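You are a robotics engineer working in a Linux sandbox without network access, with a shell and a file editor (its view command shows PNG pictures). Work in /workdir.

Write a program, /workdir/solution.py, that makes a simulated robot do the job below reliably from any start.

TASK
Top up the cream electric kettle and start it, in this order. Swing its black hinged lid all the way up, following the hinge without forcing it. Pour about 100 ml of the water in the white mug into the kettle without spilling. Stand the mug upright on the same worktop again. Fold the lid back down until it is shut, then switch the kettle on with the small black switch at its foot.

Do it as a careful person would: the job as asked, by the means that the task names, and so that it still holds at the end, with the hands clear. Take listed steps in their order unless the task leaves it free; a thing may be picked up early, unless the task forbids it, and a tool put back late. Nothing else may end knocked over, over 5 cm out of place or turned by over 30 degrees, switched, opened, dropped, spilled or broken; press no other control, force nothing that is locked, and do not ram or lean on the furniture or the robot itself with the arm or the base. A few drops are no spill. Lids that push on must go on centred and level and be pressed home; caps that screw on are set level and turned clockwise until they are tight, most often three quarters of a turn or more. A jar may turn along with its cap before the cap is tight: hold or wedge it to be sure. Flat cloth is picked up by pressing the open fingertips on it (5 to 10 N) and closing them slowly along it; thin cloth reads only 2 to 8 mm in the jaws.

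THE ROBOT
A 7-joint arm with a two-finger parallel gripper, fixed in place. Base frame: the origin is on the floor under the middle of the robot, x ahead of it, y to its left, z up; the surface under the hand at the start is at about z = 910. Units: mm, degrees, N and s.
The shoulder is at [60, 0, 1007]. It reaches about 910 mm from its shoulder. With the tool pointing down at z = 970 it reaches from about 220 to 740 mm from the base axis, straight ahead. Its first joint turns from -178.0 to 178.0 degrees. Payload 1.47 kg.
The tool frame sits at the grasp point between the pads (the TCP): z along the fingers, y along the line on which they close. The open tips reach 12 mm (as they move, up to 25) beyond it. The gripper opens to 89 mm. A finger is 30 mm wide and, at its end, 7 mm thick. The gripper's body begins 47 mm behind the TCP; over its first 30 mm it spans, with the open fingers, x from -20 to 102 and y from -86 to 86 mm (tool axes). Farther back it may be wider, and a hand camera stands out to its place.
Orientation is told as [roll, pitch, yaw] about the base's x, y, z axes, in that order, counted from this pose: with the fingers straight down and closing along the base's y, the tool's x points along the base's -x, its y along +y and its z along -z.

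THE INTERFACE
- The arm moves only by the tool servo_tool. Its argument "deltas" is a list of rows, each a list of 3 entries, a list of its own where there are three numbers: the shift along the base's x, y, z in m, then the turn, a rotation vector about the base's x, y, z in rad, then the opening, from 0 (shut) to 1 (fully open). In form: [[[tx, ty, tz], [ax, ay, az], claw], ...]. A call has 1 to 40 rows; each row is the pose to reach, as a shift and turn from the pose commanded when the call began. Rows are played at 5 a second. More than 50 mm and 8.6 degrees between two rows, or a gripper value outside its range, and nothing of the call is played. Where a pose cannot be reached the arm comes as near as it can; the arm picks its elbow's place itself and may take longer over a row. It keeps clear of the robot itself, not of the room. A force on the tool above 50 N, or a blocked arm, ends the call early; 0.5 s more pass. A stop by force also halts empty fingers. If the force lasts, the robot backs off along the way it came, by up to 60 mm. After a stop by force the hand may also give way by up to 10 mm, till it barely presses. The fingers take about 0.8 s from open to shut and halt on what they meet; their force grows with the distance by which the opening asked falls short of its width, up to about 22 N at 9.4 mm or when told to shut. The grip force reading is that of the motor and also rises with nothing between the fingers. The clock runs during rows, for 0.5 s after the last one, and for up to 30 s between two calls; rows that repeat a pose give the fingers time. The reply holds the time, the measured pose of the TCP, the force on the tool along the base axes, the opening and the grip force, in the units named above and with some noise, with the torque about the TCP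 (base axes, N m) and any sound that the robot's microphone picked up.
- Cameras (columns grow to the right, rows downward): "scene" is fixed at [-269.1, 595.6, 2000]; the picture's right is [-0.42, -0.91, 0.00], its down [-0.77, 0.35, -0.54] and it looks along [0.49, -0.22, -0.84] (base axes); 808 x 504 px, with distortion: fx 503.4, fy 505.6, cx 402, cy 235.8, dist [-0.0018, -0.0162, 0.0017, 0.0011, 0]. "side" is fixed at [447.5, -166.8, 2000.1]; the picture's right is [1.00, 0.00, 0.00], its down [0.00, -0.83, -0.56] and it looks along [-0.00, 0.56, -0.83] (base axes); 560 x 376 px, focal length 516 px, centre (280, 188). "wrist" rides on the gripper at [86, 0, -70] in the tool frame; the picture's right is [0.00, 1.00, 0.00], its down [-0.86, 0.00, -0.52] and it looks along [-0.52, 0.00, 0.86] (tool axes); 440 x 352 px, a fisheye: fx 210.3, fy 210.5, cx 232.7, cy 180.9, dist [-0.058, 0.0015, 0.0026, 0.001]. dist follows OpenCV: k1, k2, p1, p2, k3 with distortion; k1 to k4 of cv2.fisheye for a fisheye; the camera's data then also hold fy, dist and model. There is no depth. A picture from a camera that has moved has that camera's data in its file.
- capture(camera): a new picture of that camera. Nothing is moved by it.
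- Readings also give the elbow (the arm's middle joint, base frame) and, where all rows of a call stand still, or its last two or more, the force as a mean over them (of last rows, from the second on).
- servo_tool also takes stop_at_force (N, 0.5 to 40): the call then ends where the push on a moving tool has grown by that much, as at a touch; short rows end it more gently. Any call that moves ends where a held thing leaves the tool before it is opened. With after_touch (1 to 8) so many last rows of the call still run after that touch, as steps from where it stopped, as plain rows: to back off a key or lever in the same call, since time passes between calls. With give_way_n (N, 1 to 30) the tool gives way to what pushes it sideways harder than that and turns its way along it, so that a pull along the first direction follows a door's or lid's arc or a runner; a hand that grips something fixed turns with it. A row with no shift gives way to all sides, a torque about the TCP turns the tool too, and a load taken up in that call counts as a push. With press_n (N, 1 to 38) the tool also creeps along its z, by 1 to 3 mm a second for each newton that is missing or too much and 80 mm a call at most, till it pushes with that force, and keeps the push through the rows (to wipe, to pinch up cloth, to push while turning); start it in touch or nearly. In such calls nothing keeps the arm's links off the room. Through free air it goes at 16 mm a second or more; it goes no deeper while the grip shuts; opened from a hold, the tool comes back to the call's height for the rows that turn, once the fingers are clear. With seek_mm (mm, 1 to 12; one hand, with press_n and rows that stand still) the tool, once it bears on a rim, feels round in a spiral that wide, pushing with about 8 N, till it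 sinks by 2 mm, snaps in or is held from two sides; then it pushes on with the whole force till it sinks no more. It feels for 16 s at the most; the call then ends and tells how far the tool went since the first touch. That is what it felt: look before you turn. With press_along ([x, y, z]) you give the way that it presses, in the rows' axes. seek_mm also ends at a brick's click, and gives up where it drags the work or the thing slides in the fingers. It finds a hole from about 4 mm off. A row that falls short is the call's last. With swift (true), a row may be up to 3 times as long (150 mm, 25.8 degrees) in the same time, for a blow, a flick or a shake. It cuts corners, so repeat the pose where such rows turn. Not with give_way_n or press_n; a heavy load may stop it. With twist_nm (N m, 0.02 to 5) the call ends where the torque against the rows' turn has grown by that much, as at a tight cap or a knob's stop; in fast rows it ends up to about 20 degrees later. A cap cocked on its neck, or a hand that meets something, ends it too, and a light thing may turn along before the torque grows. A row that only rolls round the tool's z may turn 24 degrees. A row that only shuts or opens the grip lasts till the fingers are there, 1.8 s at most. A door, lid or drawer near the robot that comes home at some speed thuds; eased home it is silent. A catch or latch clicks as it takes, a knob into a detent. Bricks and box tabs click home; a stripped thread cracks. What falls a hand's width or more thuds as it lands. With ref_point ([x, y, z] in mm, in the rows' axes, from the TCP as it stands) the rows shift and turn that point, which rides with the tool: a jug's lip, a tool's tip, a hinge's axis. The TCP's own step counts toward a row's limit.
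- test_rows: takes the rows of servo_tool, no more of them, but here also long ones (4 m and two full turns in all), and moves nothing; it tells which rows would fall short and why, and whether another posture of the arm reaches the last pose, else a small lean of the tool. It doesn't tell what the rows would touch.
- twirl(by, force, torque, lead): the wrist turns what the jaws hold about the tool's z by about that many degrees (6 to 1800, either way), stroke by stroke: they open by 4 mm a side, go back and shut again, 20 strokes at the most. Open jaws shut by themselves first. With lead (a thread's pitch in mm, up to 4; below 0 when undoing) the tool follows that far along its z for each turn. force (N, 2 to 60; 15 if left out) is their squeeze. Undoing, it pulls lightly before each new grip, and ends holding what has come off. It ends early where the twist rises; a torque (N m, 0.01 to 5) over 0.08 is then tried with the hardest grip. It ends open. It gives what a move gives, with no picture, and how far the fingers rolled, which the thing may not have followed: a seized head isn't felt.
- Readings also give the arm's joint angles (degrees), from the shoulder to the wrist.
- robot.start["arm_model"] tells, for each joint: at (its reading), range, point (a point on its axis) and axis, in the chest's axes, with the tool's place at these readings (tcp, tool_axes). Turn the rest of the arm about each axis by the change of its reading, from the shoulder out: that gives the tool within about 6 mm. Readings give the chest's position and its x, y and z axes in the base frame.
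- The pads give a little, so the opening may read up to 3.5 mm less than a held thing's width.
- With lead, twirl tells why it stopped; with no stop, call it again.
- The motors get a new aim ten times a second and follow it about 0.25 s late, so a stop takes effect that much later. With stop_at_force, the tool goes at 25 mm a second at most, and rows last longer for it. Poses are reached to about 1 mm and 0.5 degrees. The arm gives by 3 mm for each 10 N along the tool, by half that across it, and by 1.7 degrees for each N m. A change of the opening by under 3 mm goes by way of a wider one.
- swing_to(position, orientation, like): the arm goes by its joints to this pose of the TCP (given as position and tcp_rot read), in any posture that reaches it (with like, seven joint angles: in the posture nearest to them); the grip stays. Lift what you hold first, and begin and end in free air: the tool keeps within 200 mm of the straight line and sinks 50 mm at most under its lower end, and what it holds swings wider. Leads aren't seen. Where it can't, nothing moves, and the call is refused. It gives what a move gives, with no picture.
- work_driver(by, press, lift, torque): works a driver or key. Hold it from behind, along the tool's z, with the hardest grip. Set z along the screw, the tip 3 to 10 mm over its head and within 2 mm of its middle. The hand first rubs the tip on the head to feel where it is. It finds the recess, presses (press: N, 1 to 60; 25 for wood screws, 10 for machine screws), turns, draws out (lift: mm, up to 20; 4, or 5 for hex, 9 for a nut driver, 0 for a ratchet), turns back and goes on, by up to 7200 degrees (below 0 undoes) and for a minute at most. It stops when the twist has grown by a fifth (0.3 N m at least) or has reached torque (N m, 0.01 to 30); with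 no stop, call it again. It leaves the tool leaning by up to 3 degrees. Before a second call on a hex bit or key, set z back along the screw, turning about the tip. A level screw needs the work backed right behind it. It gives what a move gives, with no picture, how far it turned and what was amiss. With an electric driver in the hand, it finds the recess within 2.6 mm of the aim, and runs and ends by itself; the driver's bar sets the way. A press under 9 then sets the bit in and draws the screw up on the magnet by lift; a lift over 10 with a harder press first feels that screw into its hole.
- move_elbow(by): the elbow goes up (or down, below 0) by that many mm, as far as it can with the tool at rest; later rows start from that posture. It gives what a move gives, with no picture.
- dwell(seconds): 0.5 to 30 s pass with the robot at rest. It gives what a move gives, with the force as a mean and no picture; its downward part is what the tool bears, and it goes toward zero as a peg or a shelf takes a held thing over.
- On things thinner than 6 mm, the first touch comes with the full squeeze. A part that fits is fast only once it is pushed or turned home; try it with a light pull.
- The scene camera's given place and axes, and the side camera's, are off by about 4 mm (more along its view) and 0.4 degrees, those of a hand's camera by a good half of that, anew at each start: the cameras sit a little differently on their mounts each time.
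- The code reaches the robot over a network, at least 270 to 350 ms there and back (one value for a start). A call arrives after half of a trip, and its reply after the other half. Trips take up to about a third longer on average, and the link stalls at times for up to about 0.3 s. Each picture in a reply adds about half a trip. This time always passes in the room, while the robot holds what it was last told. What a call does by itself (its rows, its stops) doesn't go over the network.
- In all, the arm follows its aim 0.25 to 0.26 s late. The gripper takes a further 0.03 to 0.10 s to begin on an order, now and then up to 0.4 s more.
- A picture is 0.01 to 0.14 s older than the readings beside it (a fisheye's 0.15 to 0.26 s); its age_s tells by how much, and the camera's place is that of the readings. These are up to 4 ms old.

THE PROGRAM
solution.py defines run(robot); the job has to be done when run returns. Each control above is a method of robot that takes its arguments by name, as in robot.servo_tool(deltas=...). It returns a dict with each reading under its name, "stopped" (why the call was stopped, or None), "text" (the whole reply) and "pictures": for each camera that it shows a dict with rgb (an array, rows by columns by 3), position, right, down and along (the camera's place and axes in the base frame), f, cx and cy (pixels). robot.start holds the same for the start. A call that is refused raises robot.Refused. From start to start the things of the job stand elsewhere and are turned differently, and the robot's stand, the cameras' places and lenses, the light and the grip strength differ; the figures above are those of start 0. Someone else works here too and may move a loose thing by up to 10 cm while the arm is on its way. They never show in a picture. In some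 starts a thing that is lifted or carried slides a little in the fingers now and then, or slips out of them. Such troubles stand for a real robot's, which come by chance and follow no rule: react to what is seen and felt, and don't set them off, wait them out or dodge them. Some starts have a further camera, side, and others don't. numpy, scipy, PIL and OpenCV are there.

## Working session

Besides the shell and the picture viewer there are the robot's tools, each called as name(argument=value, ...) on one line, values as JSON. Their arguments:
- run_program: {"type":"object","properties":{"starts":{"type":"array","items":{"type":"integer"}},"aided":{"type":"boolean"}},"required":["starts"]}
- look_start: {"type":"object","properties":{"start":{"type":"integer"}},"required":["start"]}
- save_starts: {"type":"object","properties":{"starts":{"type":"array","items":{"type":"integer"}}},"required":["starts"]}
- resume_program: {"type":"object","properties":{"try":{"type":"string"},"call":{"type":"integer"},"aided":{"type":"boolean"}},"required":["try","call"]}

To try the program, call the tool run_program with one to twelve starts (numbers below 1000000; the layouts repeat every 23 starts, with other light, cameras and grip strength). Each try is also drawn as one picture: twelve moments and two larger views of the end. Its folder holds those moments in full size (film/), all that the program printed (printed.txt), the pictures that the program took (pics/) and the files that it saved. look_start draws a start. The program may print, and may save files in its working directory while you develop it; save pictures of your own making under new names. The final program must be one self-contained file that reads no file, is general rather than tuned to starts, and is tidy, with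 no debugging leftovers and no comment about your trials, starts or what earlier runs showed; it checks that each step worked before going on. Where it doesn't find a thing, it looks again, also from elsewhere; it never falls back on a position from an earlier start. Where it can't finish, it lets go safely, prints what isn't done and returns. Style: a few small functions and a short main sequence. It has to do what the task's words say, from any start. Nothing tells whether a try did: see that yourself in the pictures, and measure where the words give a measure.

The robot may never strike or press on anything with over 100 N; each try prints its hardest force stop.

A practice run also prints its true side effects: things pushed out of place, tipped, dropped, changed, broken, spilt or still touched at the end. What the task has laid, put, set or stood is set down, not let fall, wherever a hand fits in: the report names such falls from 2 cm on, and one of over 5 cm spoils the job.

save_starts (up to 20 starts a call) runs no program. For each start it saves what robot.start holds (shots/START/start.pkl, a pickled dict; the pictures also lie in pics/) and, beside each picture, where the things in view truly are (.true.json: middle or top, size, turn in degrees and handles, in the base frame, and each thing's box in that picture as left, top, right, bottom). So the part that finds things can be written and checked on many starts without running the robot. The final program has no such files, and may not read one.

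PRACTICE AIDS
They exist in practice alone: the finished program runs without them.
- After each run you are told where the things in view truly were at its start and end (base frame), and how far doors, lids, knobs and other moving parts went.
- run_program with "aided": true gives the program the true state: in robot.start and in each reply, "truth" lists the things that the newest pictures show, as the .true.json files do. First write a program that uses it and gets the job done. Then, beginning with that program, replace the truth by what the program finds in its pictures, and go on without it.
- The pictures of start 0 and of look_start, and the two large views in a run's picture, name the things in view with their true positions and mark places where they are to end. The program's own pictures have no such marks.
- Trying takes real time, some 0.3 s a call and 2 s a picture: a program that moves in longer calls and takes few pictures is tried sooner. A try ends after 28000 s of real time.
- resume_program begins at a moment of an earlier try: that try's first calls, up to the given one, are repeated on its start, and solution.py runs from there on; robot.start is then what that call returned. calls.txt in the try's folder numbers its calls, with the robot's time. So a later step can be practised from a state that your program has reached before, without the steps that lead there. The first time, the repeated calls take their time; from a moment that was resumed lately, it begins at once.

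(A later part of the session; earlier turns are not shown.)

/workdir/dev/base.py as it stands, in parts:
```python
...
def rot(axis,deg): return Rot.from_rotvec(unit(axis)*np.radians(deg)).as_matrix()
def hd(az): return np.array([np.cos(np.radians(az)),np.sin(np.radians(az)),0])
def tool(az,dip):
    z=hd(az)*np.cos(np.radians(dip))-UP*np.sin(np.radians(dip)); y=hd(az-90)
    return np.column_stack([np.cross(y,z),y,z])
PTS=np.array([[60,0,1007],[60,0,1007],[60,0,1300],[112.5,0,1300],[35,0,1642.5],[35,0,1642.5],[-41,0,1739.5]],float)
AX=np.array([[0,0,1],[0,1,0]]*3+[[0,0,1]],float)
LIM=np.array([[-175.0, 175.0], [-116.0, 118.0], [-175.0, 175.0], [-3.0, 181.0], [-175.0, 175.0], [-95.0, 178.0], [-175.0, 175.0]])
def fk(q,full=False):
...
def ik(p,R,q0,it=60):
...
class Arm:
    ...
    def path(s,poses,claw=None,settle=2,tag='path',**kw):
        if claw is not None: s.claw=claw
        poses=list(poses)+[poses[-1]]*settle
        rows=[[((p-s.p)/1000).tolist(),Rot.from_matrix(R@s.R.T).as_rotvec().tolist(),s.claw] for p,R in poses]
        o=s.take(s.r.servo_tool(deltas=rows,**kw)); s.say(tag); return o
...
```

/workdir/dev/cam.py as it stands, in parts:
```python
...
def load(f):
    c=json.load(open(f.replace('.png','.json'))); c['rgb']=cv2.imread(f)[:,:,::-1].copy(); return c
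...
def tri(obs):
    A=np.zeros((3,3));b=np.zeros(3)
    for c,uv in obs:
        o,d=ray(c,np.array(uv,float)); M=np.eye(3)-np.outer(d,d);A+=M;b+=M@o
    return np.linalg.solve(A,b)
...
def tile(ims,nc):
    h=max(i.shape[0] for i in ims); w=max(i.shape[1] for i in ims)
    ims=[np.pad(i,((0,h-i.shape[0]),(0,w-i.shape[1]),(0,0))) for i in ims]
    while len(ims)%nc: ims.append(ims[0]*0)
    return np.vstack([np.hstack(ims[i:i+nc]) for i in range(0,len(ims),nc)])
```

View /workdir/dev/v.png

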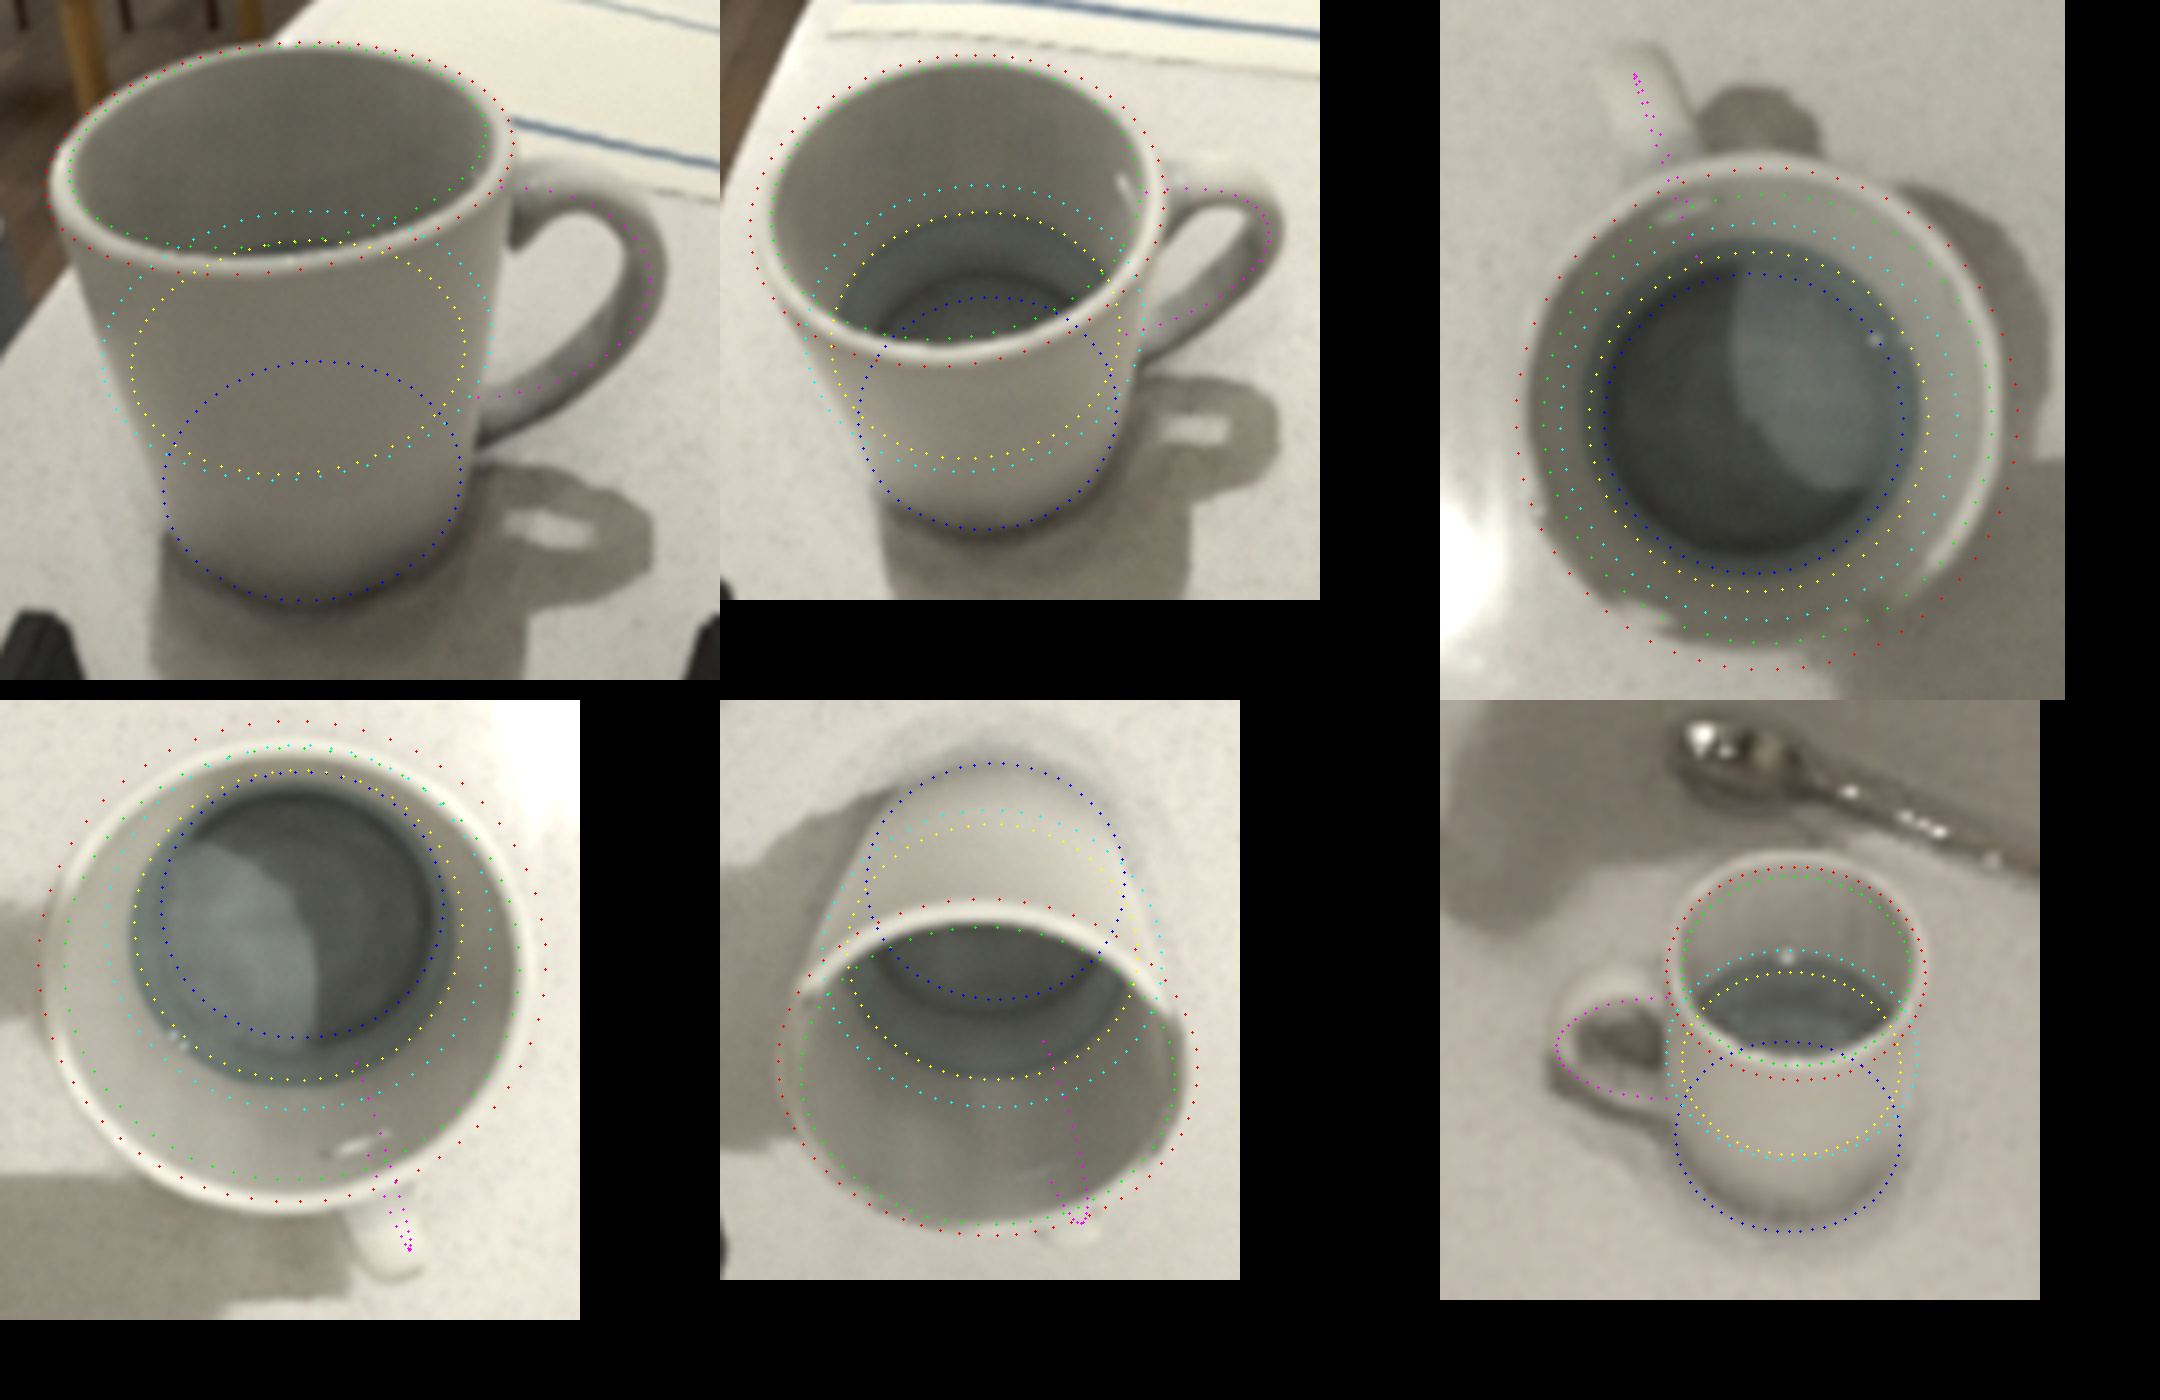

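```bash
cd /workdir; cat > dev/geo.py <<'E'
import sys; sys.path.insert(0,'dev')
from base import *
import json,glob
def hand(w=77):
    S=[]
    for s in(-1,1):
        for x in(-11,11):
            for z in(9,-8,-22): S.append([x,s*(w/2+3.5),z,5])
            S.append([x*.7,s*(w/2+11),-32,9]); S.append([x*.5,s*(w/2+27),-49,10])
        S.append([0,s*(w/2+35),-68,8]); S.append([0,s*30,-67,22]); S.append([0,s*20,-100,31]); S.append([-43,s*18,-92,15]);S.append([-43,s*18,-111,15])
    S+=[[0,0,-67,22],[0,0,-135,43],[0,0,-170,40],[0,47,-162,10],[86,0,-82,21],[58,0,-106,8],[0,0,-210,42],[0,0,-247,42]]
    return np.array(S,float)
def armsph(q):
    p,R,P,A=fk(q,True); S=[]
    for t in(-60,0,60): S.append([*(P[5]+t*A[5]),45])
    for t in np.linspace(0,1,6): S.append([*(P[5]-A[4]*342*t),55])
    S.append([*P[3],70])
    return np.array(S)
def mugsph(hz=None):
    S=[[36*np.cos(t),36*np.sin(t),z,3] for t in np.radians(np.arange(0,360,15)) for z in(3,20,35,50,65,80,92)]
    if hz is not None:
        for r,z in((50,80),(64,76),(71,62),(68,45),(58,30),(45,21)): S.append([*(r*hd(hz)[:2]),z,6])
    return np.array(S,float)
def place(S,p,R): return np.c_[S[:,:3]@R.T+p,S[:,3]]
# kettle frame: x = handle direction, origin on the worktop
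def d_body(S):
    r=np.hypot(S[:,0],S[:,1]); z=S[:,2]
    rad=np.interp(z,[0,22,23,212],[88,88,77,58])+16*np.clip((z-180)/32,0,1)*np.clip(1-np.abs(np.arctan2(S[:,1],-S[:,0]))/0.8,0,1)
    return np.hypot(np.maximum(r-rad,0),np.maximum(z-213,0))+np.minimum(np.maximum(r-rad,z-213),0)-S[:,3]
def d_box(S,lo,hi):
    d=np.maximum(np.array(lo)-S[:,:3],S[:,:3]-hi); return np.linalg.norm(np.maximum(d,0),axis=1)+np.minimum(d.max(1),0)-S[:,3]
def d_lid(S,ang=82):
    P=(S[:,:3]-[61.5,0,215])@rot([0,1,0],ang)+[61.5,0,0]
    r=np.maximum(np.hypot(P[:,0],P[:,1])-58,-41-P[:,0]); h=np.maximum(-5-P[:,2],P[:,2]-10)
    return np.hypot(np.maximum(r,0),np.maximum(h,0))+np.minimum(np.maximum(r,h),0)-S[:,3]
def d_rest(S):
    return np.minimum.reduce([d_box(S,[60,-12,40],[142,12,210]),d_box(S,[25,-115,30],[75,-60,45]),d_box(S,[-340,-30,0],[-160,110,150]),d_box(S,[170,80,0],[270,170,115]),205-S[:,1]-S[:,3]])
def d_top(S): return d_box(S,[-1200,-390,-900],[275,205,0])
def layouts():
    L=[]
    for s in range(23):
        th={}
        for f in glob.glob(f'shots/{s}/pics/*.true.json'):
            for t in json.load(open(f))['things']: th[t['name']]=t
        k=th['kettle'];m=th['white mug']
        K=np.array(k['centre'])-31.5*hd(k['yaw']);K[2]=910;M=np.array(m['centre'])-18*hd(m['yaw']);M[2]=910
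        L.append((K,k['yaw'],M,m['yaw']))
    return L
E
cat > dev/p1.py <<'E'
from geo import *
for K,ky,M,my in layouts():
    RK=rot(UP,ky); print(((np.array([60,0,910])-K)@RK).round()[:2],((M-K)@RK).round()[:2],round((my-ky-90+180)%360-180),np.linalg.norm(M-[60,0,910]).round(),end=' | ')
print()
H=hand()
for a,zg,dl in((15,52,3),(20,55,4),(25,60,4),(30,68,3)):
  for b in(55,70,90):
    out=[]
    for az in(-30,-15,0,15,30):
        Hm=place(H,np.array([-dl,0,zg]),tool(0,a)); S=np.vstack([Hm,mugsph(10)]); L=38*hd(-b)+95*UP
        D=hd(90+az-b); res=[]
        for th in(45,55,65,76):
            R=rot(np.cross(UP,D),th)@rot(UP,90+az)
            for h in range(0,120,2):
                W=place(S,-18*D+(213+h)*UP-R@L,R)
                if d_body(W).min()>10: break
            res.append((h,d_lid(W).min()))
        res=np.array(res); out.append(f'az{az}: h{res[1,0]:.0f}/{res[3,0]:.0f} lid{res[:,1].min():.0f}')
    print(a,b,'  '.join(out))
E
python3 dev/p1.py
```

```text
[  21. -688.] [  33. -295.] 20 393.0 | [  21. -688.] [  18. -314.] 55 374.0 | [ -29. -738.] [ -16. -335.] -145 404.0 | [  21. -688.] [ -28. -248.] 166 442.0 | [  20. -638.] [   9. -331.] -106 307.0 | [  21. -738.] [  66. -190.] -166 550.0 | [ -29. -638.] [  78. -207.] 176 444.0 | [  21. -688.] [ -21. -368.] 28 323.0 | [  70. -738.] [   9. -323.] -148 419.0 | [  27. -670.] [ -12. -314.] 128 358.0 | [  20. -687.] [ -17. -190.] 71 498.0 | [ -29. -738.] [  57. -219.] -168 527.0 | [  21. -637.] [ -33. -186.] -18 454.0 | [  70. -738.] [  42. -287.] 108 451.0 | [  71. -687.] [ -18. -226.] -109 470.0 | [ -29. -687.] [  -9. -193.] 51 495.0 | [  70. -637.] [ -40. -295.] -130 359.0 | [  71. -687.] [  22. -329.] 31 362.0 | [ -29. -738.] [  71. -195.] 155 552.0 | [  21. -688.] [ -60. -230.] 165 465.0 | [ -29. -687.]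 [ -55. -159.] -157 529.0 | [  20. -687.] [ -41. -237.] 49 455.0 | [  21. -637.] [   5. -250.] -62 388.0 | 
15 55 az-30: h52/26 lid-4  az-15: h46/26 lid-12  az0: h46/26 lid-14  az15: h42/26 lid-14  az30: h42/26 lid-15
15 70 az-30: h52/32 lid9  az-15: h52/32 lid-6  az0: h50/30 lid-20  az15: h50/28 lid-24  az30: h50/28 lid-18
15 90 az-30: h64/56 lid30  az-15: h64/56 lid15  az0: h64/54 lid-1  az15: h64/54 lid-13  az30: h64/54 lid-20
20 55 az-30: h52/26 lid-13  az-15: h46/26 lid-16  az0: h46/26 lid-17  az15: h42/26 lid-17  az30: h42/26 lid-17
20 70 az-30: h52/30 lid-2  az-15: h52/30 lid-17  az0: h48/28 lid-26  az15: h48/28 lid-22  az30: h48/28 lid-19
20 90 az-30: h60/54 lid20  az-15: h60/54 lid4  az0: h60/54 lid-10  az15: h60/54 lid-18  az30: h60/54 lid-17
25 55 az-30: h52/26 lid-19  az-15: h46/24 lid-22  az0: h46/24 lid-22  az15: h42/24 lid-22  az30: h42/24 lid-22
25 70 az-30: h52/30 lid-15  az-15: h52/30 lid-25  az0: h46/28 lid-24  az15: h46/28 lid-20  az30: h44/28 lid-20
25 90 az-30: h54/52 lid8  az-15: h54/52 lid-7  az0: h54/52 lid-17  az15: h54/52 lid-18  az30: h54/52 lid-15
30 55 az-30: h52/26 lid-22  az-15: h46/24 lid-19  az0: h46/24 lid-20  az15: h42/24 lid-24  az30: h42/24 lid-26
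30 70 az-30: h52/28 lid-28  az-15: h52/28 lid-21  az0: h46/28 lid-17  az15: h46/28 lid-17  az30: h42/28 lid-21
30 90 az-30: h48/52 lid-3  az-15: h48/52 lid-13  az0: h54/52 lid-15  az15: h48/52 lid-12  az30: h48/52 lid-10
```

```bash
cd /workdir; cat > dev/p2.py <<'E'
from geo import *
H=hand()
def track(q,poses,step=25,turn=5):
    Q=[];E=[]
    for p,R in poses:
        p0,Ra=fk(q);w=Rot.from_matrix(R@Ra.T).as_rotvec();n=int(max(np.linalg.norm(p-p0)/step,np.degrees(np.linalg.norm(w))/turn))+1
        for k in np.arange(1,n+1)/n:
            q,e=ik(p0+(p-p0)*k,Rot.from_rotvec(w*k).as_matrix()@Ra,q,25);Q.append(q);E.append(e)
    return np.array(Q),max(E)
def summ(Q,K,ky):
    RK=rot(UP,ky); lim=np.minimum(Q-LIM[:,0],LIM[:,1]-Q).min(0); ct=[];ck=[]
    for q in Q:
        S=armsph(q); S[:,:3]=(S[:,:3]-K)@RK; ct.append(d_top(S).min()); ck.append(min(d_body(S).min(),d_rest(S).min()))
    return lim.min(),lim.argmin()+1,np.abs(Q[:,5]).min(),min(ct),min(ck),Q[:,3].min(),Q[:,3].max()
def pour_pose(K,ky,az,th,a,b,zg,dl,h,off):
    D=hd(ky+90+az-b); R=rot(np.cross(UP,D),th)@rot(UP,ky+90+az); L=38*hd(-b)+95*UP
    o=K+rot(UP,ky)@[off[0],off[1],213+h]-R@L
    return o+R@[-dl,0,zg],R@tool(0,a)
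if __name__=='__main__':
  a,b,zg,dl=15,90,52,3
  for gaz,paz,off in((-60,-25,(-22,0)),(-60,-15,(-24,-8)),(-45,-20,(-22,-4)),(60,0,(-25,-13)),(75,0,(-25,-13))):
    print('grasp az',gaz,'pour az',paz); rows=[]
    for i,(K,ky,M,my) in enumerate(layouts()):
        if i not in(0,2,4,5,6,7,8,9,11,12,13,16,18,20): continue
        rad=np.degrees(np.arctan2(M[1],M[0]-60))
        q,e=ik(M+260*UP-40*hd(rad),tool(rad,70),[rad,-20,0,110,0,70,0])
        R=tool(rad+gaz,a); g=M+zg*UP-dl*hd(rad+gaz); back=-70*hd(rad+gaz)
        Q1,e1=track(q,[(g+back+150*UP,R),(g+back,R),(g,R)])
        P=[pour_pose(K,ky,paz,t,a,b,zg,dl,h,off) for t,h in((0,120),(25,100),(45,68),(60,62),(76,58))]
        Q2,e2=track(Q1[-1],[(g+250*UP,R)]+P)
        print('  ',i,np.round(summ(Q1,K,ky)),round(e1),Q1[-1].round(),'|',np.round(summ(Q2,K,ky)),round(e2),Q2[-1].round())
E
python3 dev/p2.py | sed 's/\. / /g; s/\.\]/]/g; s/  */ /g'
```

```text
grasp az -60 pour az -25
 0 [ 26 4 33 74 349 127 155] 0 [ -9 -69 85 155 -11 33 97] | [ 27 4 0 84 137 98 154] 0 [-65 -41 103 106 10 -19 107]
 2 [ 28 4 32 111 405 125 153] 0 [-12 -68 85 153 -15 32 99] | [ 29 4 1 119 137 87 152] 0 [-86 -39 119 94 8 -20 103]
 4 [ 15 4 46 96 397 134 166] 0 [ 18 -86 88 166 15 46 80] | [ 16 4 1 102 141 111 165] 0 [-52 -34 99 116 26 -23 86]
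 5 [ 38 7 48 82 214 104 121] 0 [ 28 21 40 120 -92 86 135] | [ 0 7 33 102 148 78 120] 4 [ 6 38 70 86 -130 43 175]
 6 [ 36 4 33 42 233 121 145] 0 [-34 -59 87 145 -31 33 110] | [ 36 4 0 61 137 110 145] 0 [-55 -37 88 119 -9 -27 121]
 7 [ 17 4 42 151 449 133 164] 0 [ 19 -82 87 164 10 42 83] | [ 17 4 0 155 139 99 164] 0 [-66 -38 109 105 23 -20 91]
 8 [ 31 4 32 131 396 124 150] 0 [ -5 -65 85 150 -20 32 103] | [ 31 4 1 139 137 79 150] 0 [-73 -50 106 89 8 -10 117]
 9 [ 21 4 36 104 395 130 160] 0 [-37 -76 85 160 -0 36 90] | [ 22 4 1 111 138 102 159] 0 [-105 -39 101 109 16 -20 101]
 11 [ 36 7 48 84 231 108 126] 0 [ 11 21 54 125 -93 90 137] | [ 0 7 36 105 148 81 124] 0 [ -2 40 73 87 -133 39 175]
 12 [ 38 4 34 50 282 119 143] 0 [-15 -55 88 143 -36 34 114] | [ 37 7 0 68 141 106 143] 0 [-51 -46 83 117 -18 -23 138]
 13 [ 37 4 34 100 344 120 144] 0 [-18 -56 87 144 -34 34 113] | [ 38 4 0 111 138 78 143] 0 [-73 -50 104 90 -2 -10 126]
 16 [ 21 4 36 113 395 130 160] 0 [ 19 -75 85 160 -1 36 90] | [ 22 4 1 120 137 106 159] 0 [-47 -45 91 114 16 -17 107]
 18 [ 38 7 48 82 203 103 121] 0 [ 24 21 38 120 -91 85 135] | [ 0 7 28 102 148 81 119] 3 [ -2 40 73 87 -133 38 175]
 20 [ 36 7 48 84 215 107 125] 0 [ 25 21 53 124 -93 90 137] | [ 0 7 27 104 148 94 124] 4 [ -17 41 90 101 -135 45 175]
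grasp az -60 pour az -15
 0 [ 26 4 33 74 349 127 155] 0 [ -9 -69 85 155 -11 33 97] | [ 27 4 1 84 142 105 154] 0 [-72 -25 116 111 -0 -29 99]
 2 [ 28 4 32 111 405 125 153] 0 [-12 -68 85 153 -15 32 99] | [ 29 4 0 119 143 94 152] 0 [-103 -26 143 99 -6 -27 97]
 4 [ 15 4 46 96 397 134 166] 0 [ 18 -86 88 166 15 46 80] | [ 16 4 1 102 147 118 165] 0 [-55 -15 108 122 14 -32 80]
 5 [ 38 7 48 82 214 104 121] 0 [ 28 21 40 120 -92 86 135] | [ 0 7 20 102 152 85 120] 1 [ -4 41 78 89 -136 32 175]
 6 [ 36 4 33 42 233 121 145] 0 [-34 -59 87 145 -31 33 110] | [ 36 4 2 61 141 115 145] 0 [-56 -21 93 123 -14 -34 109]
 7 [ 17 4 42 151 449 133 164] 0 [ 19 -82 87 164 10 42 83] | [ 17 4 1 155 145 106 164] 0 [-78 -22 126 111 9 -29 87]
 8 [ 31 4 32 131 396 124 150] 0 [ -5 -65 85 150 -20 32 103] | [ 31 4 1 139 141 89 150] 0 [-79 -36 121 96 2 -22 105]
 9 [ 21 4 36 104 395 130 160] 0 [-37 -76 85 160 -0 36 90] | [ 22 4 0 111 143 109 159] 0 [-111 -23 113 115 5 -29 93]
 11 [ 36 7 48 84 231 108 126] 0 [ 11 21 54 125 -93 90 137] | [ 0 7 22 105 152 87 124] 0 [ -9 42 78 89 -137 27 175]
 12 [ 38 4 34 50 282 119 143] 0 [-15 -55 88 143 -36 34 114] | [ 38 4 0 68 142 112 143] 0 [-50 -33 86 121 -20 -33 126]
 13 [ 37 4 34 100 344 120 144] 0 [-18 -56 87 144 -34 34 113] | [ 38 4 0 111 141 88 143] 0 [-78 -38 117 96 -5 -22 114]
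 16 [ 21 4 36 113 395 130 160] 0 [ 19 -75 85 160 -1 36 90] | [ 22 4 0 120 143 114 159] 0 [-46 -28 97 120 9 -28 97]
 18 [ 38 7 48 82 203 103 121] 0 [ 24 21 38 120 -91 85 135] | [ 0 7 15 102 152 85 119] 0 [ -9 42 78 89 -137 27 175]
 20 [ 36 7 48 84 215 107 125] 0 [ 25 21 53 124 -93 90 137] | [ 0 7 12 104 152 96 124] 1 [ -24 43 92 103 -139 32 175]
grasp az -45 pour az -20
 0 [ 13 4 11 102 368 127 168] 0 [ -4 -74 83 167 -6 11 89] | [ 14 4 1 108 140 102 167] 0 [-69 -31 112 108 11 -25 95]
 2 [ 15 4 10 140 420 126 166] 0 [ -7 -73 83 165 -9 10 90] | [ 16 4 0 145 141 92 165] 0 [-95 -30 134 97 6 -24 92]
 4 [ 3 4 33 130 413 134 178] 0 [ 32 -86 89 178 21 33 74] | [ 3 4 0 132 146 115 178] 0 [-56 -21 108 118 26 -29 75]
 5 [ 37 7 37 86 247 105 137] 0 [ -0 16 64 132 -106 75 136] | [ 0 7 38 106 150 83 131] 0 [ 0 40 75 88 -133 38 175]
 6 [ 21 4 6 28 257 121 160] 0 [-30 -70 83 158 -22 6 99] | [ 23 4 0 45 139 115 158] 0 [-56 -24 96 122 -2 -31 102]
 7 [ 4 4 27 180 460 133 177] 0 [ 31 -83 87 177 16 27 76] | [ 5 4 0 182 144 103 176] 0 [-73 -27 121 107 22 -26 80]
 8 [ 17 4 8 151 409 125 164] 0 [ -1 -72 83 163 -13 8 93] | [ 19 4 0 157 139 85 162] 0 [-75 -43 115 93 12 -17 103]
 9 [ 9 4 17 131 405 131 172] 0 [-29 -77 84 172 4 17 82] | [ 9 4 0 134 142 107 172] 0 [-108 -29 110 112 17 -26 89]
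 11 [ 36 7 28 95 264 109 142] 0 [-45 -39 91 136 -79 28 139] | [ 41 7 0 110 140 88 136] 0 [-87 -37 114 96 -18 -25 126]
 12 [ 22 4 6 44 293 120 159] 0 [-12 -69 83 156 -25 6 102] | [ 25 4 0 59 139 112 156] 0 [-50 -34 90 120 -4 -27 113]
 13 [ 22 4 6 116 362 121 159] 0 [-14 -69 83 157 -24 6 101] | [ 25 4 1 125 139 84 156] 0 [-75 -43 113 93 6 -17 110]
 16 [ 9 4 17 129 395 131 172] 0 [ 27 -77 84 172 4 17 83] | [ 9 4 0 134 141 111 172] 0 [-47 -35 97 117 19 -23 94]
 18 [ 37 7 37 85 238 104 136] 0 [ -3 16 60 131 -106 74 136] | [ 0 7 31 105 150 85 131] 0 [ -6 41 76 88 -135 33 175]
 20 [ 36 7 31 89 253 109 141] 0 [-34 -36 93 135 -81 31 139] | [ 0 7 32 105 150 98 135] 0 [ -21 42 91 102 -137 39 175]
grasp az 60 pour az 0
 0 [ 26 4 33 83 342 127 155] 0 [ 96 -69 -85 155 11 33 -97] | [ 27 4 1 93 141 113 154] 0 [ 53 12 -8 113 -27 -34 100]
 2 [ 28 4 32 121 369 125 153] 0 [ 98 -68 -85 153 15 32 -99] | [ 0 1 1 129 192 82 152] 190 [175 -60 -79 94 47 -37 -31]
 4 [ 15 4 46 83 362 134 166] 0 [ 76 -86 -88 166 -15 46 -80] | [ 16 4 3 89 142 112 165] 0 [ 51 3 -4 125 -23 -36 95]
 5 [ 38 7 48 83 259 104 121] 0 [ 52 21 -40 120 92 86 -135] | [ 36 5 0 103 196 84 120] 0 [ 80 17 -30 87 139 14 -55]
 6 [ 36 4 33 59 288 121 145] 0 [ 96 -59 -87 145 31 33 -110] | [ 21 1 2 75 188 118 145] 0 [154 -53 -70 122 41 -41 -10]
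 7 [ 17 4 42 104 378 133 164] 0 [ 86 -82 -87 164 -10 42 -83] | [ 17 4 1 109 142 113 164] 0 [ 45 12 1 113 -25 -34 96]
 8 [ 31 4 32 87 340 124 150] 0 [ 112 -65 -85 150 20 32 -103] | [ 0 1 0 97 170 86 150] 278 [175 -47 -93 97 40 -40 -7]
 9 [ 21 4 36 67 331 130 160] 0 [ 50 -76 -85 160 0 36 -90] | [ 22 4 2 77 142 110 159] 0 [ 5 8 -2 118 -22 -34 95]
 11 [ 36 7 48 95 283 108 126] 0 [ 60 21 -54 125 93 90 -137] | [ 41 7 0 114 206 87 124] 0 [ 73 15 -27 90 131 18 -50]
 12 [ 38 4 34 47 206 119 143] 0 [ 119 -55 -88 143 36 34 -114] | [ 20 1 1 66 167 114 143] 0 [155 -33 -81 124 27 -37 21]
 13 [ 37 4 34 84 327 120 144] 0 [ 115 -56 -87 144 34 34 -113] | [ 0 1 0 97 170 86 143] 278 [175 -47 -93 97 40 -40 -7]
 16 [ 21 4 36 22 275 130 160] 0 [107 -75 -85 160 1 36 -90] | [ 22 4 1 39 146 105 159] 0 [ 56 3 1 125 -5 -34 81]
 18 [ 38 7 48 86 269 103 121] 0 [ 45 21 -38 120 91 85 -135] | [ 43 7 0 106 204 86 119] 0 [ 63 15 -15 90 132 16 -53]
 20 [ 36 7 48 84 181 107 125] 0 [ 71 21 -53 124 93 90 -137] | [ 38 5 0 104 195 93 124] 0 [ 76 5 -28 101 137 17 -60]
grasp az 75 pour az 0
 0 [ 40 4 52 55 314 126 141] 0 [ 106 -63 -89 141 15 52 -105] | [ 0 1 1 72 182 95 140] 112 [175 -60 -75 106 42 -47 -23]
 2 [ 42 4 52 88 332 124 139] 0 [ 108 -60 -90 139 19 52 -107] | [ 0 1 0 101 192 82 139] 144 [175 -60 -79 94 47 -37 -31]
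 4 [ 27 4 59 43 328 133 154] 0 [ 90 -83 -87 154 -9 59 -87] | [ 28 4 2 56 142 113 153] 0 [ 71 3 -25 125 -24 -36 97]
 5 [ 39 7 55 82 245 93 114] 0 [ 39 29 -28 105 81 98 -135] | [ 36 5 0 102 196 84 106] 0 [ 80 17 -30 87 139 14 -55]
 6 [ 49 4 55 57 277 117 132] 0 [ 107 -46 -98 131 35 57 -118] | [ 0 5 1 78 195 96 130] 0 [ 134 -22 -77 105 173 6 -118]
 7 [ 29 4 56 60 336 132 152] 0 [ 99 -79 -87 152 -5 56 -90] | [ 30 4 1 71 141 113 151] 0 [ 51 12 -6 113 -26 -34 99]
 8 [ 45 4 53 58 303 122 136] 0 [ 122 -55 -92 136 24 53 -111] | [ 0 1 2 76 170 86 136] 278 [175 -47 -93 97 40 -40 -7]
 9 [ 34 4 53 35 293 129 147] 0 [ 61 -71 -88 147 5 53 -97] | [ 35 4 1 53 141 115 146] 0 [ 17 9 -16 117 -25 -35 99]
 11 [ 36 7 55 86 267 98 118] 0 [ 42 28 -38 110 82 101 -137] | [ 41 7 1 106 205 87 110] 0 [ 64 15 -17 90 132 16 -53]
 12 [ 43 1 55 58 175 115 130] 0 [ 132 -42 -101 128 40 60 -121] | [ 0 5 0 81 187 94 128] 19 [ -48 12 106 106 175 9 -111]
 13 [ 47 1 55 66 297 115 131] 0 [ 128 -43 -100 129 38 59 -121] | [ 34 5 3 86 192 84 129] 0 [103 26 -55 86 141 15 -44]
 16 [ 34 4 53 23 231 129 147] 0 [118 -71 -88 147 5 53 -97] | [ 35 4 1 44 145 105 146] 0 [ 75 4 -19 124 -7 -35 83]
 18 [ 39 7 55 81 258 92 113] 0 [ 32 29 -27 105 81 97 -135] | [ 43 5 1 102 203 86 106] 0 [ 58 14 -10 89 132 15 -55]
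 20 [ 36 7 55 85 151 97 118] 0 [ 53 28 -37 110 82 100 -137] | [ 38 5 0 105 162 91 113] 0 [ 67 4 -18 101 137 16 -61]
```

```bash
cd /workdir; cat > dev/bk.py <<'E'
from geo import *
def bfk(Q):
    N=len(Q);R=np.tile(np.eye(3),(N,1,1));p=np.tile(PTS[0],(N,1));P=[];A=[]
    nxt=np.vstack([PTS[1:],[-41,0,1889.3]])-PTS
    for i in range(7):
        P.append(p);A.append(R@AX[i]); R=R@Rot.from_rotvec(np.radians(Q[:,i:i+1])*AX[i]).as_matrix(); p=p+R@nxt[i]
    return p,R*[-1,-1,1],np.stack(P,1),np.stack(A,1)
def bik(Q,p,R,it):
    for _ in range(it):
        pp,RR,P,A=bfk(Q); M=R@RR.transpose(0,2,1)
        e=np.c_[p-pp,200*Rot.from_matrix(M).as_rotvec()]
        J=np.concatenate([np.cross(A,pp[:,None]-P),200*A],2)
        dq=np.degrees((J@np.linalg.solve(J.transpose(0,2,1)@J+100*np.eye(6),e[...,None]))[...,0])
        Q=np.clip(Q+dq*np.minimum(1,15/(np.abs(dq).max(1,keepdims=True)+1e-9)),LIM[:,0],LIM[:,1])
    return Q,np.linalg.norm(e,axis=1),np.linalg.svd(J,compute_uv=False)[:,-1]
def dense(poses,step=30,turn=6):
    out=[poses[0]]
    for (p0,Ra),(p,R) in zip(poses,poses[1:]):
        w=Rot.from_matrix(R@Ra.T).as_rotvec();n=int(max(np.linalg.norm(p-p0)/step,np.degrees(np.linalg.norm(w))/turn))+1
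        out+=[(p0+(p-p0)*k,Rot.from_rotvec(w*k).as_matrix()@Ra) for k in np.arange(1,n+1)/n]
    return out
def bsph(Q):
    p,R,P,A=bfk(Q)
    S=[(P[:,5]+t*A[:,5],45) for t in(-60,0,60)]+[(P[:,5]-A[:,4]*342*t,55) for t in(.3,.6,1)]+[(P[:,3],70)]
    return np.stack([np.c_[s,np.full(len(Q),r)] for s,r in S],1)
def follow(Q,poses,K,ky):
    RK=rot(UP,ky);poses=dense(poses);Q,e,_=bik(Q,*poses[0],30); T=[];E=[];S=[];C=[]
    for p,R in poses:
        Q,e,s=bik(Q,p,R,3);T.append(Q);E.append(e);S.append(s)
        B=bsph(Q).reshape(-1,4);B[:,:3]=(B[:,:3]-K)@RK;C.append(np.minimum.reduce([d_top(B),d_body(B),d_rest(B)]).reshape(len(Q),-1).min(1))
    T=np.array(T)
    return dict(T=T,err=np.max(E,0),sv=np.min(S,0),clear=np.min(C,0),lim=np.minimum(T-LIM[:,0],LIM[:,1]-T).min((0,2)),j6=np.abs(T[...,5]).min(0))
def score(r): return np.minimum.reduce([r['lim'],r['j6'],r['clear'],r['sv']*0.7])-10*np.maximum(r['err']-1,0)
def fmt(r,i): return f"sc{score(r)[i]:.0f} lim{r['lim'][i]:.0f} j6 {r['j6'][i]:.0f} cl{r['clear'][i]:.0f} sv{r['sv'][i]:.0f} "+' '.join(f'{x:.0f}' for x in r['T'][0,i])+' > '+' '.join(f'{x:.0f}' for x in r['T'][-1,i])
E
cat > dev/p3.py <<'E'
from bk import *
from p2 import pour_pose
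rng=np.random.default_rng(0)
a,b,zg,dl=15,90,52,3
for i,(K,ky,M,my) in enumerate(layouts()):
    if i not in(0,4,5,8,12,16): continue
    rad=np.degrees(np.arctan2(M[1],M[0]-60)); print('layout',i)
    for gaz in(-80,-55,-30,0,45):
      for paz,off in((-20,(-22,-4)),):
        R=tool(rad+gaz,a); g=M+zg*UP-dl*hd(rad+gaz); back=-70*hd(rad+gaz)
        P=[pour_pose(K,ky,paz,t,a,b,zg,dl,h,off) for t,h in((0,120),(25,100),(45,68),(60,62),(76,58))]
        poses=[(g+back+150*UP,R),(g+back,R),(g,R),(g+250*UP,R)]+P
        Q=rng.uniform([rad-90,-60,-100,60,-140,-90,-140],[rad+90,70,100,160,140,90,140],(150,7))
        r=follow(Q,poses,K,ky); s=score(r)
        for fam in(-1,1):
            j=np.argmax(np.where(np.sign(r['T'][0,:,5])==fam,s,-999))
            if s[j]>5: print('  ',gaz,fam,fmt(r,j))
E
time python3 dev/p3.py
```

```text
layout 0
   -80 1 sc12 lim12 j6 70 cl75 sv91 16 53 104 111 -86 159 143 > -3 88 116 107 -157 70 140
   -30 -1 sc15 lim15 j6 34 cl57 sv26 78 -21 19 152 102 -70 -51 > 55 20 13 99 49 -38 31
   45 1 sc21 lim21 j6 28 cl116 sv57 -61 -49 36 149 87 124 -119 > -62 -80 74 98 130 28 26
layout 4
   -80 1 sc18 lim21 j6 70 cl123 sv26 -12 19 122 123 -57 133 142 > -14 77 113 117 -149 70 151
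   -55 -1 sc15 lim15 j6 50 cl38 sv34 20 -23 79 134 130 -80 -55 > 6 41 87 105 46 -64 -1
   -55 1 sc5 lim5 j6 53 cl148 sv79 -42 35 163 146 -64 123 129 > -24 50 105 114 -137 54 170
   -30 -1 sc15 lim15 j6 18 cl109 sv49 52 -52 51 153 135 -55 -77 > 10 27 73 107 49 -55 12
   45 1 sc10 lim10 j6 36 cl66 sv61 -56 -50 18 154 69 130 -125 > -55 -88 67 111 131 36 29
layout 5
   -55 1 sc13 lim13 j6 66 cl52 sv100 0 65 109 122 -127 140 106 > 6 93 119 95 -162 66 133
   -30 1 sc17 lim17 j6 52 cl79 sv71 -47 49 128 144 -113 90 105 > -3 62 95 91 -144 52 158
   0 1 sc15 lim15 j6 42 cl44 sv72 -73 69 122 150 -124 43 79 > -3 62 95 91 -144 52 158
   45 1 sc26 lim30 j6 26 cl68 sv52 97 57 -115 132 118 122 -108 > 108 80 -104 85 128 26 31
layout 8
   -80 1 sc10 lim10 j6 51 cl130 sv21 27 18 79 109 -70 125 131 > 4 53 87 88 -139 51 165
   -30 1 sc10 lim10 j6 16 cl114 sv38 12 -103 65 164 62 35 7 > -69 -74 84 80 116 16 36
   45 1 sc24 lim24 j6 25 cl125 sv50 120 54 -136 147 96 130 -118 > 110 84 -106 82 120 25 43
layout 12
   -80 1 sc13 lim13 j6 61 cl99 sv24 30 25 75 103 -77 129 130 > -20 61 108 116 -141 61 162
   -30 -1 sc8 lim21 j6 35 cl8 sv28 95 -12 3 145 92 -69 -49 > 74 11 -8 113 46 -38 41
   -30 1 sc13 lim13 j6 62 cl82 sv63 138 -60 -34 157 -102 99 104 > 160 -63 -71 116 -142 63 161
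   0 1 sc6 lim6 j6 9 cl49 sv30 16 -72 41 165 108 27 -75 > -48 -56 83 104 136 13 -5
   45 1 sc22 lim22 j6 34 cl71 sv65 -66 -57 51 144 104 130 -114 > -54 -85 69 110 130 34 26
layout 16
   -55 -1 sc8 lim8 j6 48 cl56 sv15 15 -16 95 129 123 -80 -53 > 18 45 86 98 45 -70 -6
   -55 1 sc21 lim21 j6 79 cl89 sv67 4 46 135 141 -80 139 131 > -4 82 115 116 -154 79 147
   -30 -1 sc11 lim11 j6 43 cl108 sv38 92 -28 30 154 110 -69 -54 > 62 15 13 105 57 -44 27
   45 1 sc16 lim16 j6 26 cl119 sv54 143 48 -153 152 80 123 -121 > 130 82 -108 106 123 26 32
real	0m20.753s
user	0m20.545s
sys	0m0.175s
```

```bash
cd /workdir; cat > dev/p4.py <<'E'
from cam import *
import numpy as np
L=lambda s:load(f'shots/{s}/pics/000_scene.png')
print('pole foot',tri([(L(0),(532,397)),(L(1),(1398-808,381)),(L(7),(1325-808,430)),(L(6),(607,385))]))
print('pole collar',tri([(L(1),(1477-808,152)),(L(6),(735,130)),(L(7),(1382-808,245)),(L(3),(1494-808,611-504))]))
E
python3 dev/p4.py
cat > dev/p5.py <<'E'
from bk import *
from p2 import pour_pose
rng=np.random.default_rng(0)
a,b,zg,dl=15,90,52,3
Ls=layouts(); St=[Ls[i] for i in(2,6,8,16,0)]
for sx,sy in((0,-230),(-40,-200)):
  for gaz in(-45,-30,-15,20,35,50):
    for paz,off in((-20,(-22,-4)),):
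      seeds=rng.uniform([-90,-60,-120,60,-140,-90,-140],[90,80,120,160,140,120,140],(120,7)); res=[]
      for n,(K,ky,M,my) in enumerate(St[::-1]):
        M=K+rot(UP,ky)@[sx,sy,0]; rad=np.degrees(np.arctan2(M[1],M[0]-60)); az=ky+90+gaz
        R=tool(az,a); g=M+zg*UP-dl*hd(az); back=-70*hd(az)
        P=[pour_pose(K,ky,paz,t,a,b,zg,dl,h,off) for t,h in((0,120),(25,100),(45,68),(60,62),(76,58))]
        poses=[(g+back+120*UP,R),(g+back,R),(g,R),(g+280*UP,R)]+P
        if n==0: seeds=bik(seeds+[rad,0,0,0,0,0,0],*poses[0],40)[0]-[rad,0,0,0,0,0,0]
        res.append(follow(seeds+[rad,0,0,0,0,0,0],poses,K,ky))
      s=np.min([score(r) for r in res],0)
      for fam in(-1,1):
            j=np.argmax(np.where((np.sign(seeds[:,5])==fam)&(res[0]['T'][-1,:,1]>0),s,-999))
            if s[j]>8: print(sx,sy,gaz,fam,'worst',s[j].round(),fmt(res[0],j))
E
time python3 dev/p5.py
```

```text
pole foot [-96.46850819 164.22876987 733.28416688]
pole collar [-100.01322619  169.31901757 1395.80229426]
0 -230 50 1 worst 16.0 sc23 lim23 j6 34 cl79 sv63 102 61 -121 144 108 137 -118 > 116 87 -111 99 131 34 32
-40 -200 -45 1 worst 22.0 sc22 lim22 j6 68 cl84 sv82 -2 48 113 134 -103 126 122 > -6 82 112 106 -153 68 145
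-40 -200 50 1 worst 17.0 sc23 lim32 j6 23 cl81 sv51 125 45 -125 144 103 111 -118 > 120 72 -101 96 129 23 19
real	0m36.411s
user	0m35.868s
sys	0m0.135s
```

```bash
cd /workdir; cat > dev/p6.py <<'E'
from bk import *
from p2 import pour_pose
H=hand()
print('clearances')
for a,zg,dl,b in((15,52,3,90),(20,55,4,90),(20,55,4,80),(15,52,3,80),(15,52,3,70)):
    for az in(-25,-35,-45):
        S=np.vstack([place(H,np.array([-dl,0,zg]),tool(0,a)),mugsph(15)]); L=38*hd(-b)+95*UP; D=hd(90+az-b); res=[]
        for th in(45,55,65,76):
            R=rot(np.cross(UP,D),th)@rot(UP,90+az)
            for h in range(0,120,2):
                W=place(S,-18*D+(213+h)*UP-R@L,R)
                if d_body(W).min()>10: break
            res.append((h,d_lid(W).min(),d_rest(W).min()))
        print(a,b,az,np.array(res).T.round().tolist())
Ls=layouts(); St=[Ls[i] for i in(0,2,6,8,16)]
for a,zg,dl,b in((15,52,3,80),(20,55,4,85)):
 for sx,sy in((-20,-220),(-40,-200)):
  for gaz in(-55,-45,-35):
    for paz in(-25,-35):
      seeds=np.array([[-47+j,48+k,113,134,-103,126,122] for j in(-20,0,20) for k in(-20,0,20)],float); res=[]
      off=(18*hd(90+paz-b+180))[:2]
      for n,(K,ky,M,my) in enumerate(St):
        M=K+rot(UP,ky)@[sx,sy,0]; rad=np.degrees(np.arctan2(M[1],M[0]-60)); az=ky+90+gaz
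        R=tool(az,a); g=M+zg*UP-dl*hd(az); back=-70*hd(az)
        P=[pour_pose(K,ky,paz,t,a,b,zg,dl,h,off) for t,h in((0,120),(25,100),(45,68),(60,56),(76,50))]
        poses=[(g+back+120*UP,R),(g+back,R),(g,R),(g+280*UP,R)]+P
        if n==0: seeds=bik(seeds+[rad,0,0,0,0,0,0],*poses[0],40)[0]-[rad,0,0,0,0,0,0]
        res.append(follow(seeds+[rad,0,0,0,0,0,0],poses,K,ky))
      s=np.min([score(r) for r in res],0); j=np.argmax(s)
      print(a,sx,sy,gaz,paz,'worst',s[j].round(),'good',(s>12).sum(),fmt(res[0],j))
E
time python3 dev/p6.py
```

```text
clearances
15 90 -25 [[66.0, 64.0, 60.0, 56.0], [56.0, 45.0, 35.0, 25.0], [94.0, 98.0, 97.0, 95.0]]
15 90 -35 [[66.0, 64.0, 60.0, 56.0], [52.0, 50.0, 44.0, 35.0], [92.0, 93.0, 95.0, 92.0]]
15 90 -45 [[66.0, 64.0, 60.0, 58.0], [44.0, 43.0, 40.0, 36.0], [87.0, 88.0, 89.0, 91.0]]
20 90 -25 [[64.0, 60.0, 58.0, 54.0], [50.0, 36.0, 25.0, 14.0], [91.0, 93.0, 96.0, 93.0]]
20 90 -35 [[60.0, 60.0, 58.0, 54.0], [53.0, 44.0, 34.0, 25.0], [91.0, 93.0, 93.0, 91.0]]
20 90 -45 [[60.0, 60.0, 58.0, 56.0], [45.0, 43.0, 40.0, 35.0], [87.0, 88.0, 89.0, 89.0]]
20 80 -25 [[64.0, 50.0, 44.0, 42.0], [51.0, 30.0, 16.0, 4.0], [93.0, 87.0, 89.0, 89.0]]
20 80 -35 [[64.0, 50.0, 46.0, 42.0], [58.0, 38.0, 26.0, 14.0], [93.0, 88.0, 89.0, 86.0]]
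20 80 -45 [[60.0, 50.0, 48.0, 42.0], [53.0, 46.0, 35.0, 25.0], [92.0, 88.0, 87.0, 83.0]]
15 80 -25 [[64.0, 52.0, 46.0, 40.0], [56.0, 39.0, 27.0, 14.0], [93.0, 89.0, 91.0, 88.0]]
15 80 -35 [[64.0, 52.0, 48.0, 42.0], [59.0, 47.0, 36.0, 25.0], [93.0, 90.0, 90.0, 86.0]]
15 80 -45 [[60.0, 54.0, 50.0, 44.0], [53.0, 52.0, 45.0, 36.0], [92.0, 90.0, 88.0, 85.0]]
15 70 -25 [[70.0, 52.0, 42.0, 32.0], [61.0, 38.0, 21.0, 4.0], [98.0, 88.0, 86.0, 86.0]]
15 70 -35 [[66.0, 50.0, 42.0, 32.0], [63.0, 45.0, 30.0, 14.0], [94.0, 87.0, 87.0, 84.0]]
15 70 -45 [[64.0, 50.0, 42.0, 32.0], [59.0, 53.0, 38.0, 25.0], [93.0, 89.0, 87.0, 81.0]]
15 -20 -220 -55 -25 worst 24.0 good 9 sc30 lim30 j6 62 cl94 sv72 0 38 108 128 -92 125 128 > -8 72 109 101 -135 62 145
15 -20 -220 -55 -35 worst 24.0 good 8 sc28 lim28 j6 80 cl86 sv91 9 57 110 128 -105 144 125 > 1 80 114 99 -147 80 143
15 -20 -220 -45 -25 worst 23.0 good 9 sc29 lim29 j6 61 cl98 sv64 -15 41 121 139 -96 119 123 > -9 70 108 101 -133 61 146
15 -20 -220 -45 -35 worst 22.0 good 9 sc28 lim28 j6 76 cl92 sv81 -6 53 119 140 -104 130 121 > -1 74 110 99 -142 76 147
15 -20 -220 -35 -25 worst 12.0 good 0 sc25 lim25 j6 63 cl98 sv68 -25 52 130 150 -104 115 116 > -8 73 110 102 -135 63 144
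15 -20 -220 -35 -35 worst 12.0 good 0 sc21 lim21 j6 69 cl98 sv68 -25 52 130 150 -104 115 116 > -4 64 104 97 -134 69 154
15 -40 -200 -55 -25 worst 27.0 good 9 sc34 lim34 j6 69 cl82 sv84 12 49 104 123 -102 136 126 > -4 83 116 103 -141 69 138
15 -40 -200 -55 -35 worst 27.0 good 8 sc28 lim28 j6 79 cl78 sv90 14 56 105 123 -108 142 124 > 1 80 114 99 -147 79 143
15 -40 -200 -45 -25 worst 28.0 good 9 sc34 lim34 j6 66 cl86 sv79 -4 45 114 134 -101 124 122 > -7 77 112 102 -138 66 141
15 -40 -200 -45 -35 worst 26.0 good 9 sc27 lim27 j6 80 cl77 sv92 4 59 113 135 -112 137 118 > 2 82 115 99 -148 80 142
15 -40 -200 -35 -25 worst 17.0 good 9 sc30 lim30 j6 62 cl88 sv69 -20 48 125 145 -105 113 117 > -8 72 109 101 -135 62 145
15 -40 -200 -35 -35 worst 17.0 good 9 sc24 lim24 j6 72 cl85 sv73 -16 52 123 145 -107 117 116 > -3 68 107 98 -138 72 151
20 -20 -220 -55 -25 worst 26.0 good 9 sc32 lim32 j6 62 cl110 sv84 1 44 111 126 -92 129 126 > -7 79 112 103 -143 62 142
20 -20 -220 -55 -35 worst 25.0 good 8 sc25 lim25 j6 75 cl105 sv85 7 56 112 126 -100 140 125 > -1 80 112 100 -150 75 145
20 -20 -220 -45 -25 worst 23.0 good 9 sc32 lim32 j6 63 cl109 sv79 -11 49 122 137 -97 124 121 > -7 80 112 103 -143 63 142
20 -20 -220 -45 -35 worst 23.0 good 9 sc28 lim28 j6 74 cl106 sv83 -6 56 121 137 -101 131 119 > -2 77 110 100 -147 74 147
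20 -20 -220 -35 -25 worst 13.0 good 3 sc26 lim26 j6 60 cl109 sv74 -24 55 131 147 -101 114 113 > -8 77 110 102 -141 60 144
20 -20 -220 -35 -35 worst 13.0 good 3 sc20 lim20 j6 67 cl109 sv74 -24 55 131 147 -101 114 113 > -5 66 104 99 -140 67 155
20 -40 -200 -55 -25 worst 28.0 good 9 sc31 lim31 j6 64 cl104 sv81 9 46 106 121 -96 131 125 > -6 82 113 103 -144 64 140
20 -40 -200 -55 -35 worst 25.0 good 8 sc26 lim26 j6 75 cl99 sv85 12 55 108 121 -103 139 124 > -1 80 112 100 -149 75 145
20 -40 -200 -45 -25 worst 28.0 good 9 sc32 lim32 j6 63 cl102 sv83 -5 48 116 132 -99 123 120 > -7 80 112 103 -143 63 141
20 -40 -200 -45 -35 worst 25.0 good 9 sc26 lim26 j6 75 cl97 sv84 0 56 116 132 -105 131 119 > -1 79 112 100 -149 75 146
20 -40 -200 -35 -25 worst 18.0 good 9 sc30 lim30 j6 60 cl101 sv76 -19 51 126 142 -101 113 114 > -9 76 109 102 -141 60 145
20 -40 -200 -35 -35 worst 18.0 good 9 sc25 lim25 j6 71 cl97 sv80 -15 56 125 143 -105 118 113 > -3 73 108 100 -144 71 150
real	0m30.537s
user	0m29.935s
sys	0m0.164s
```

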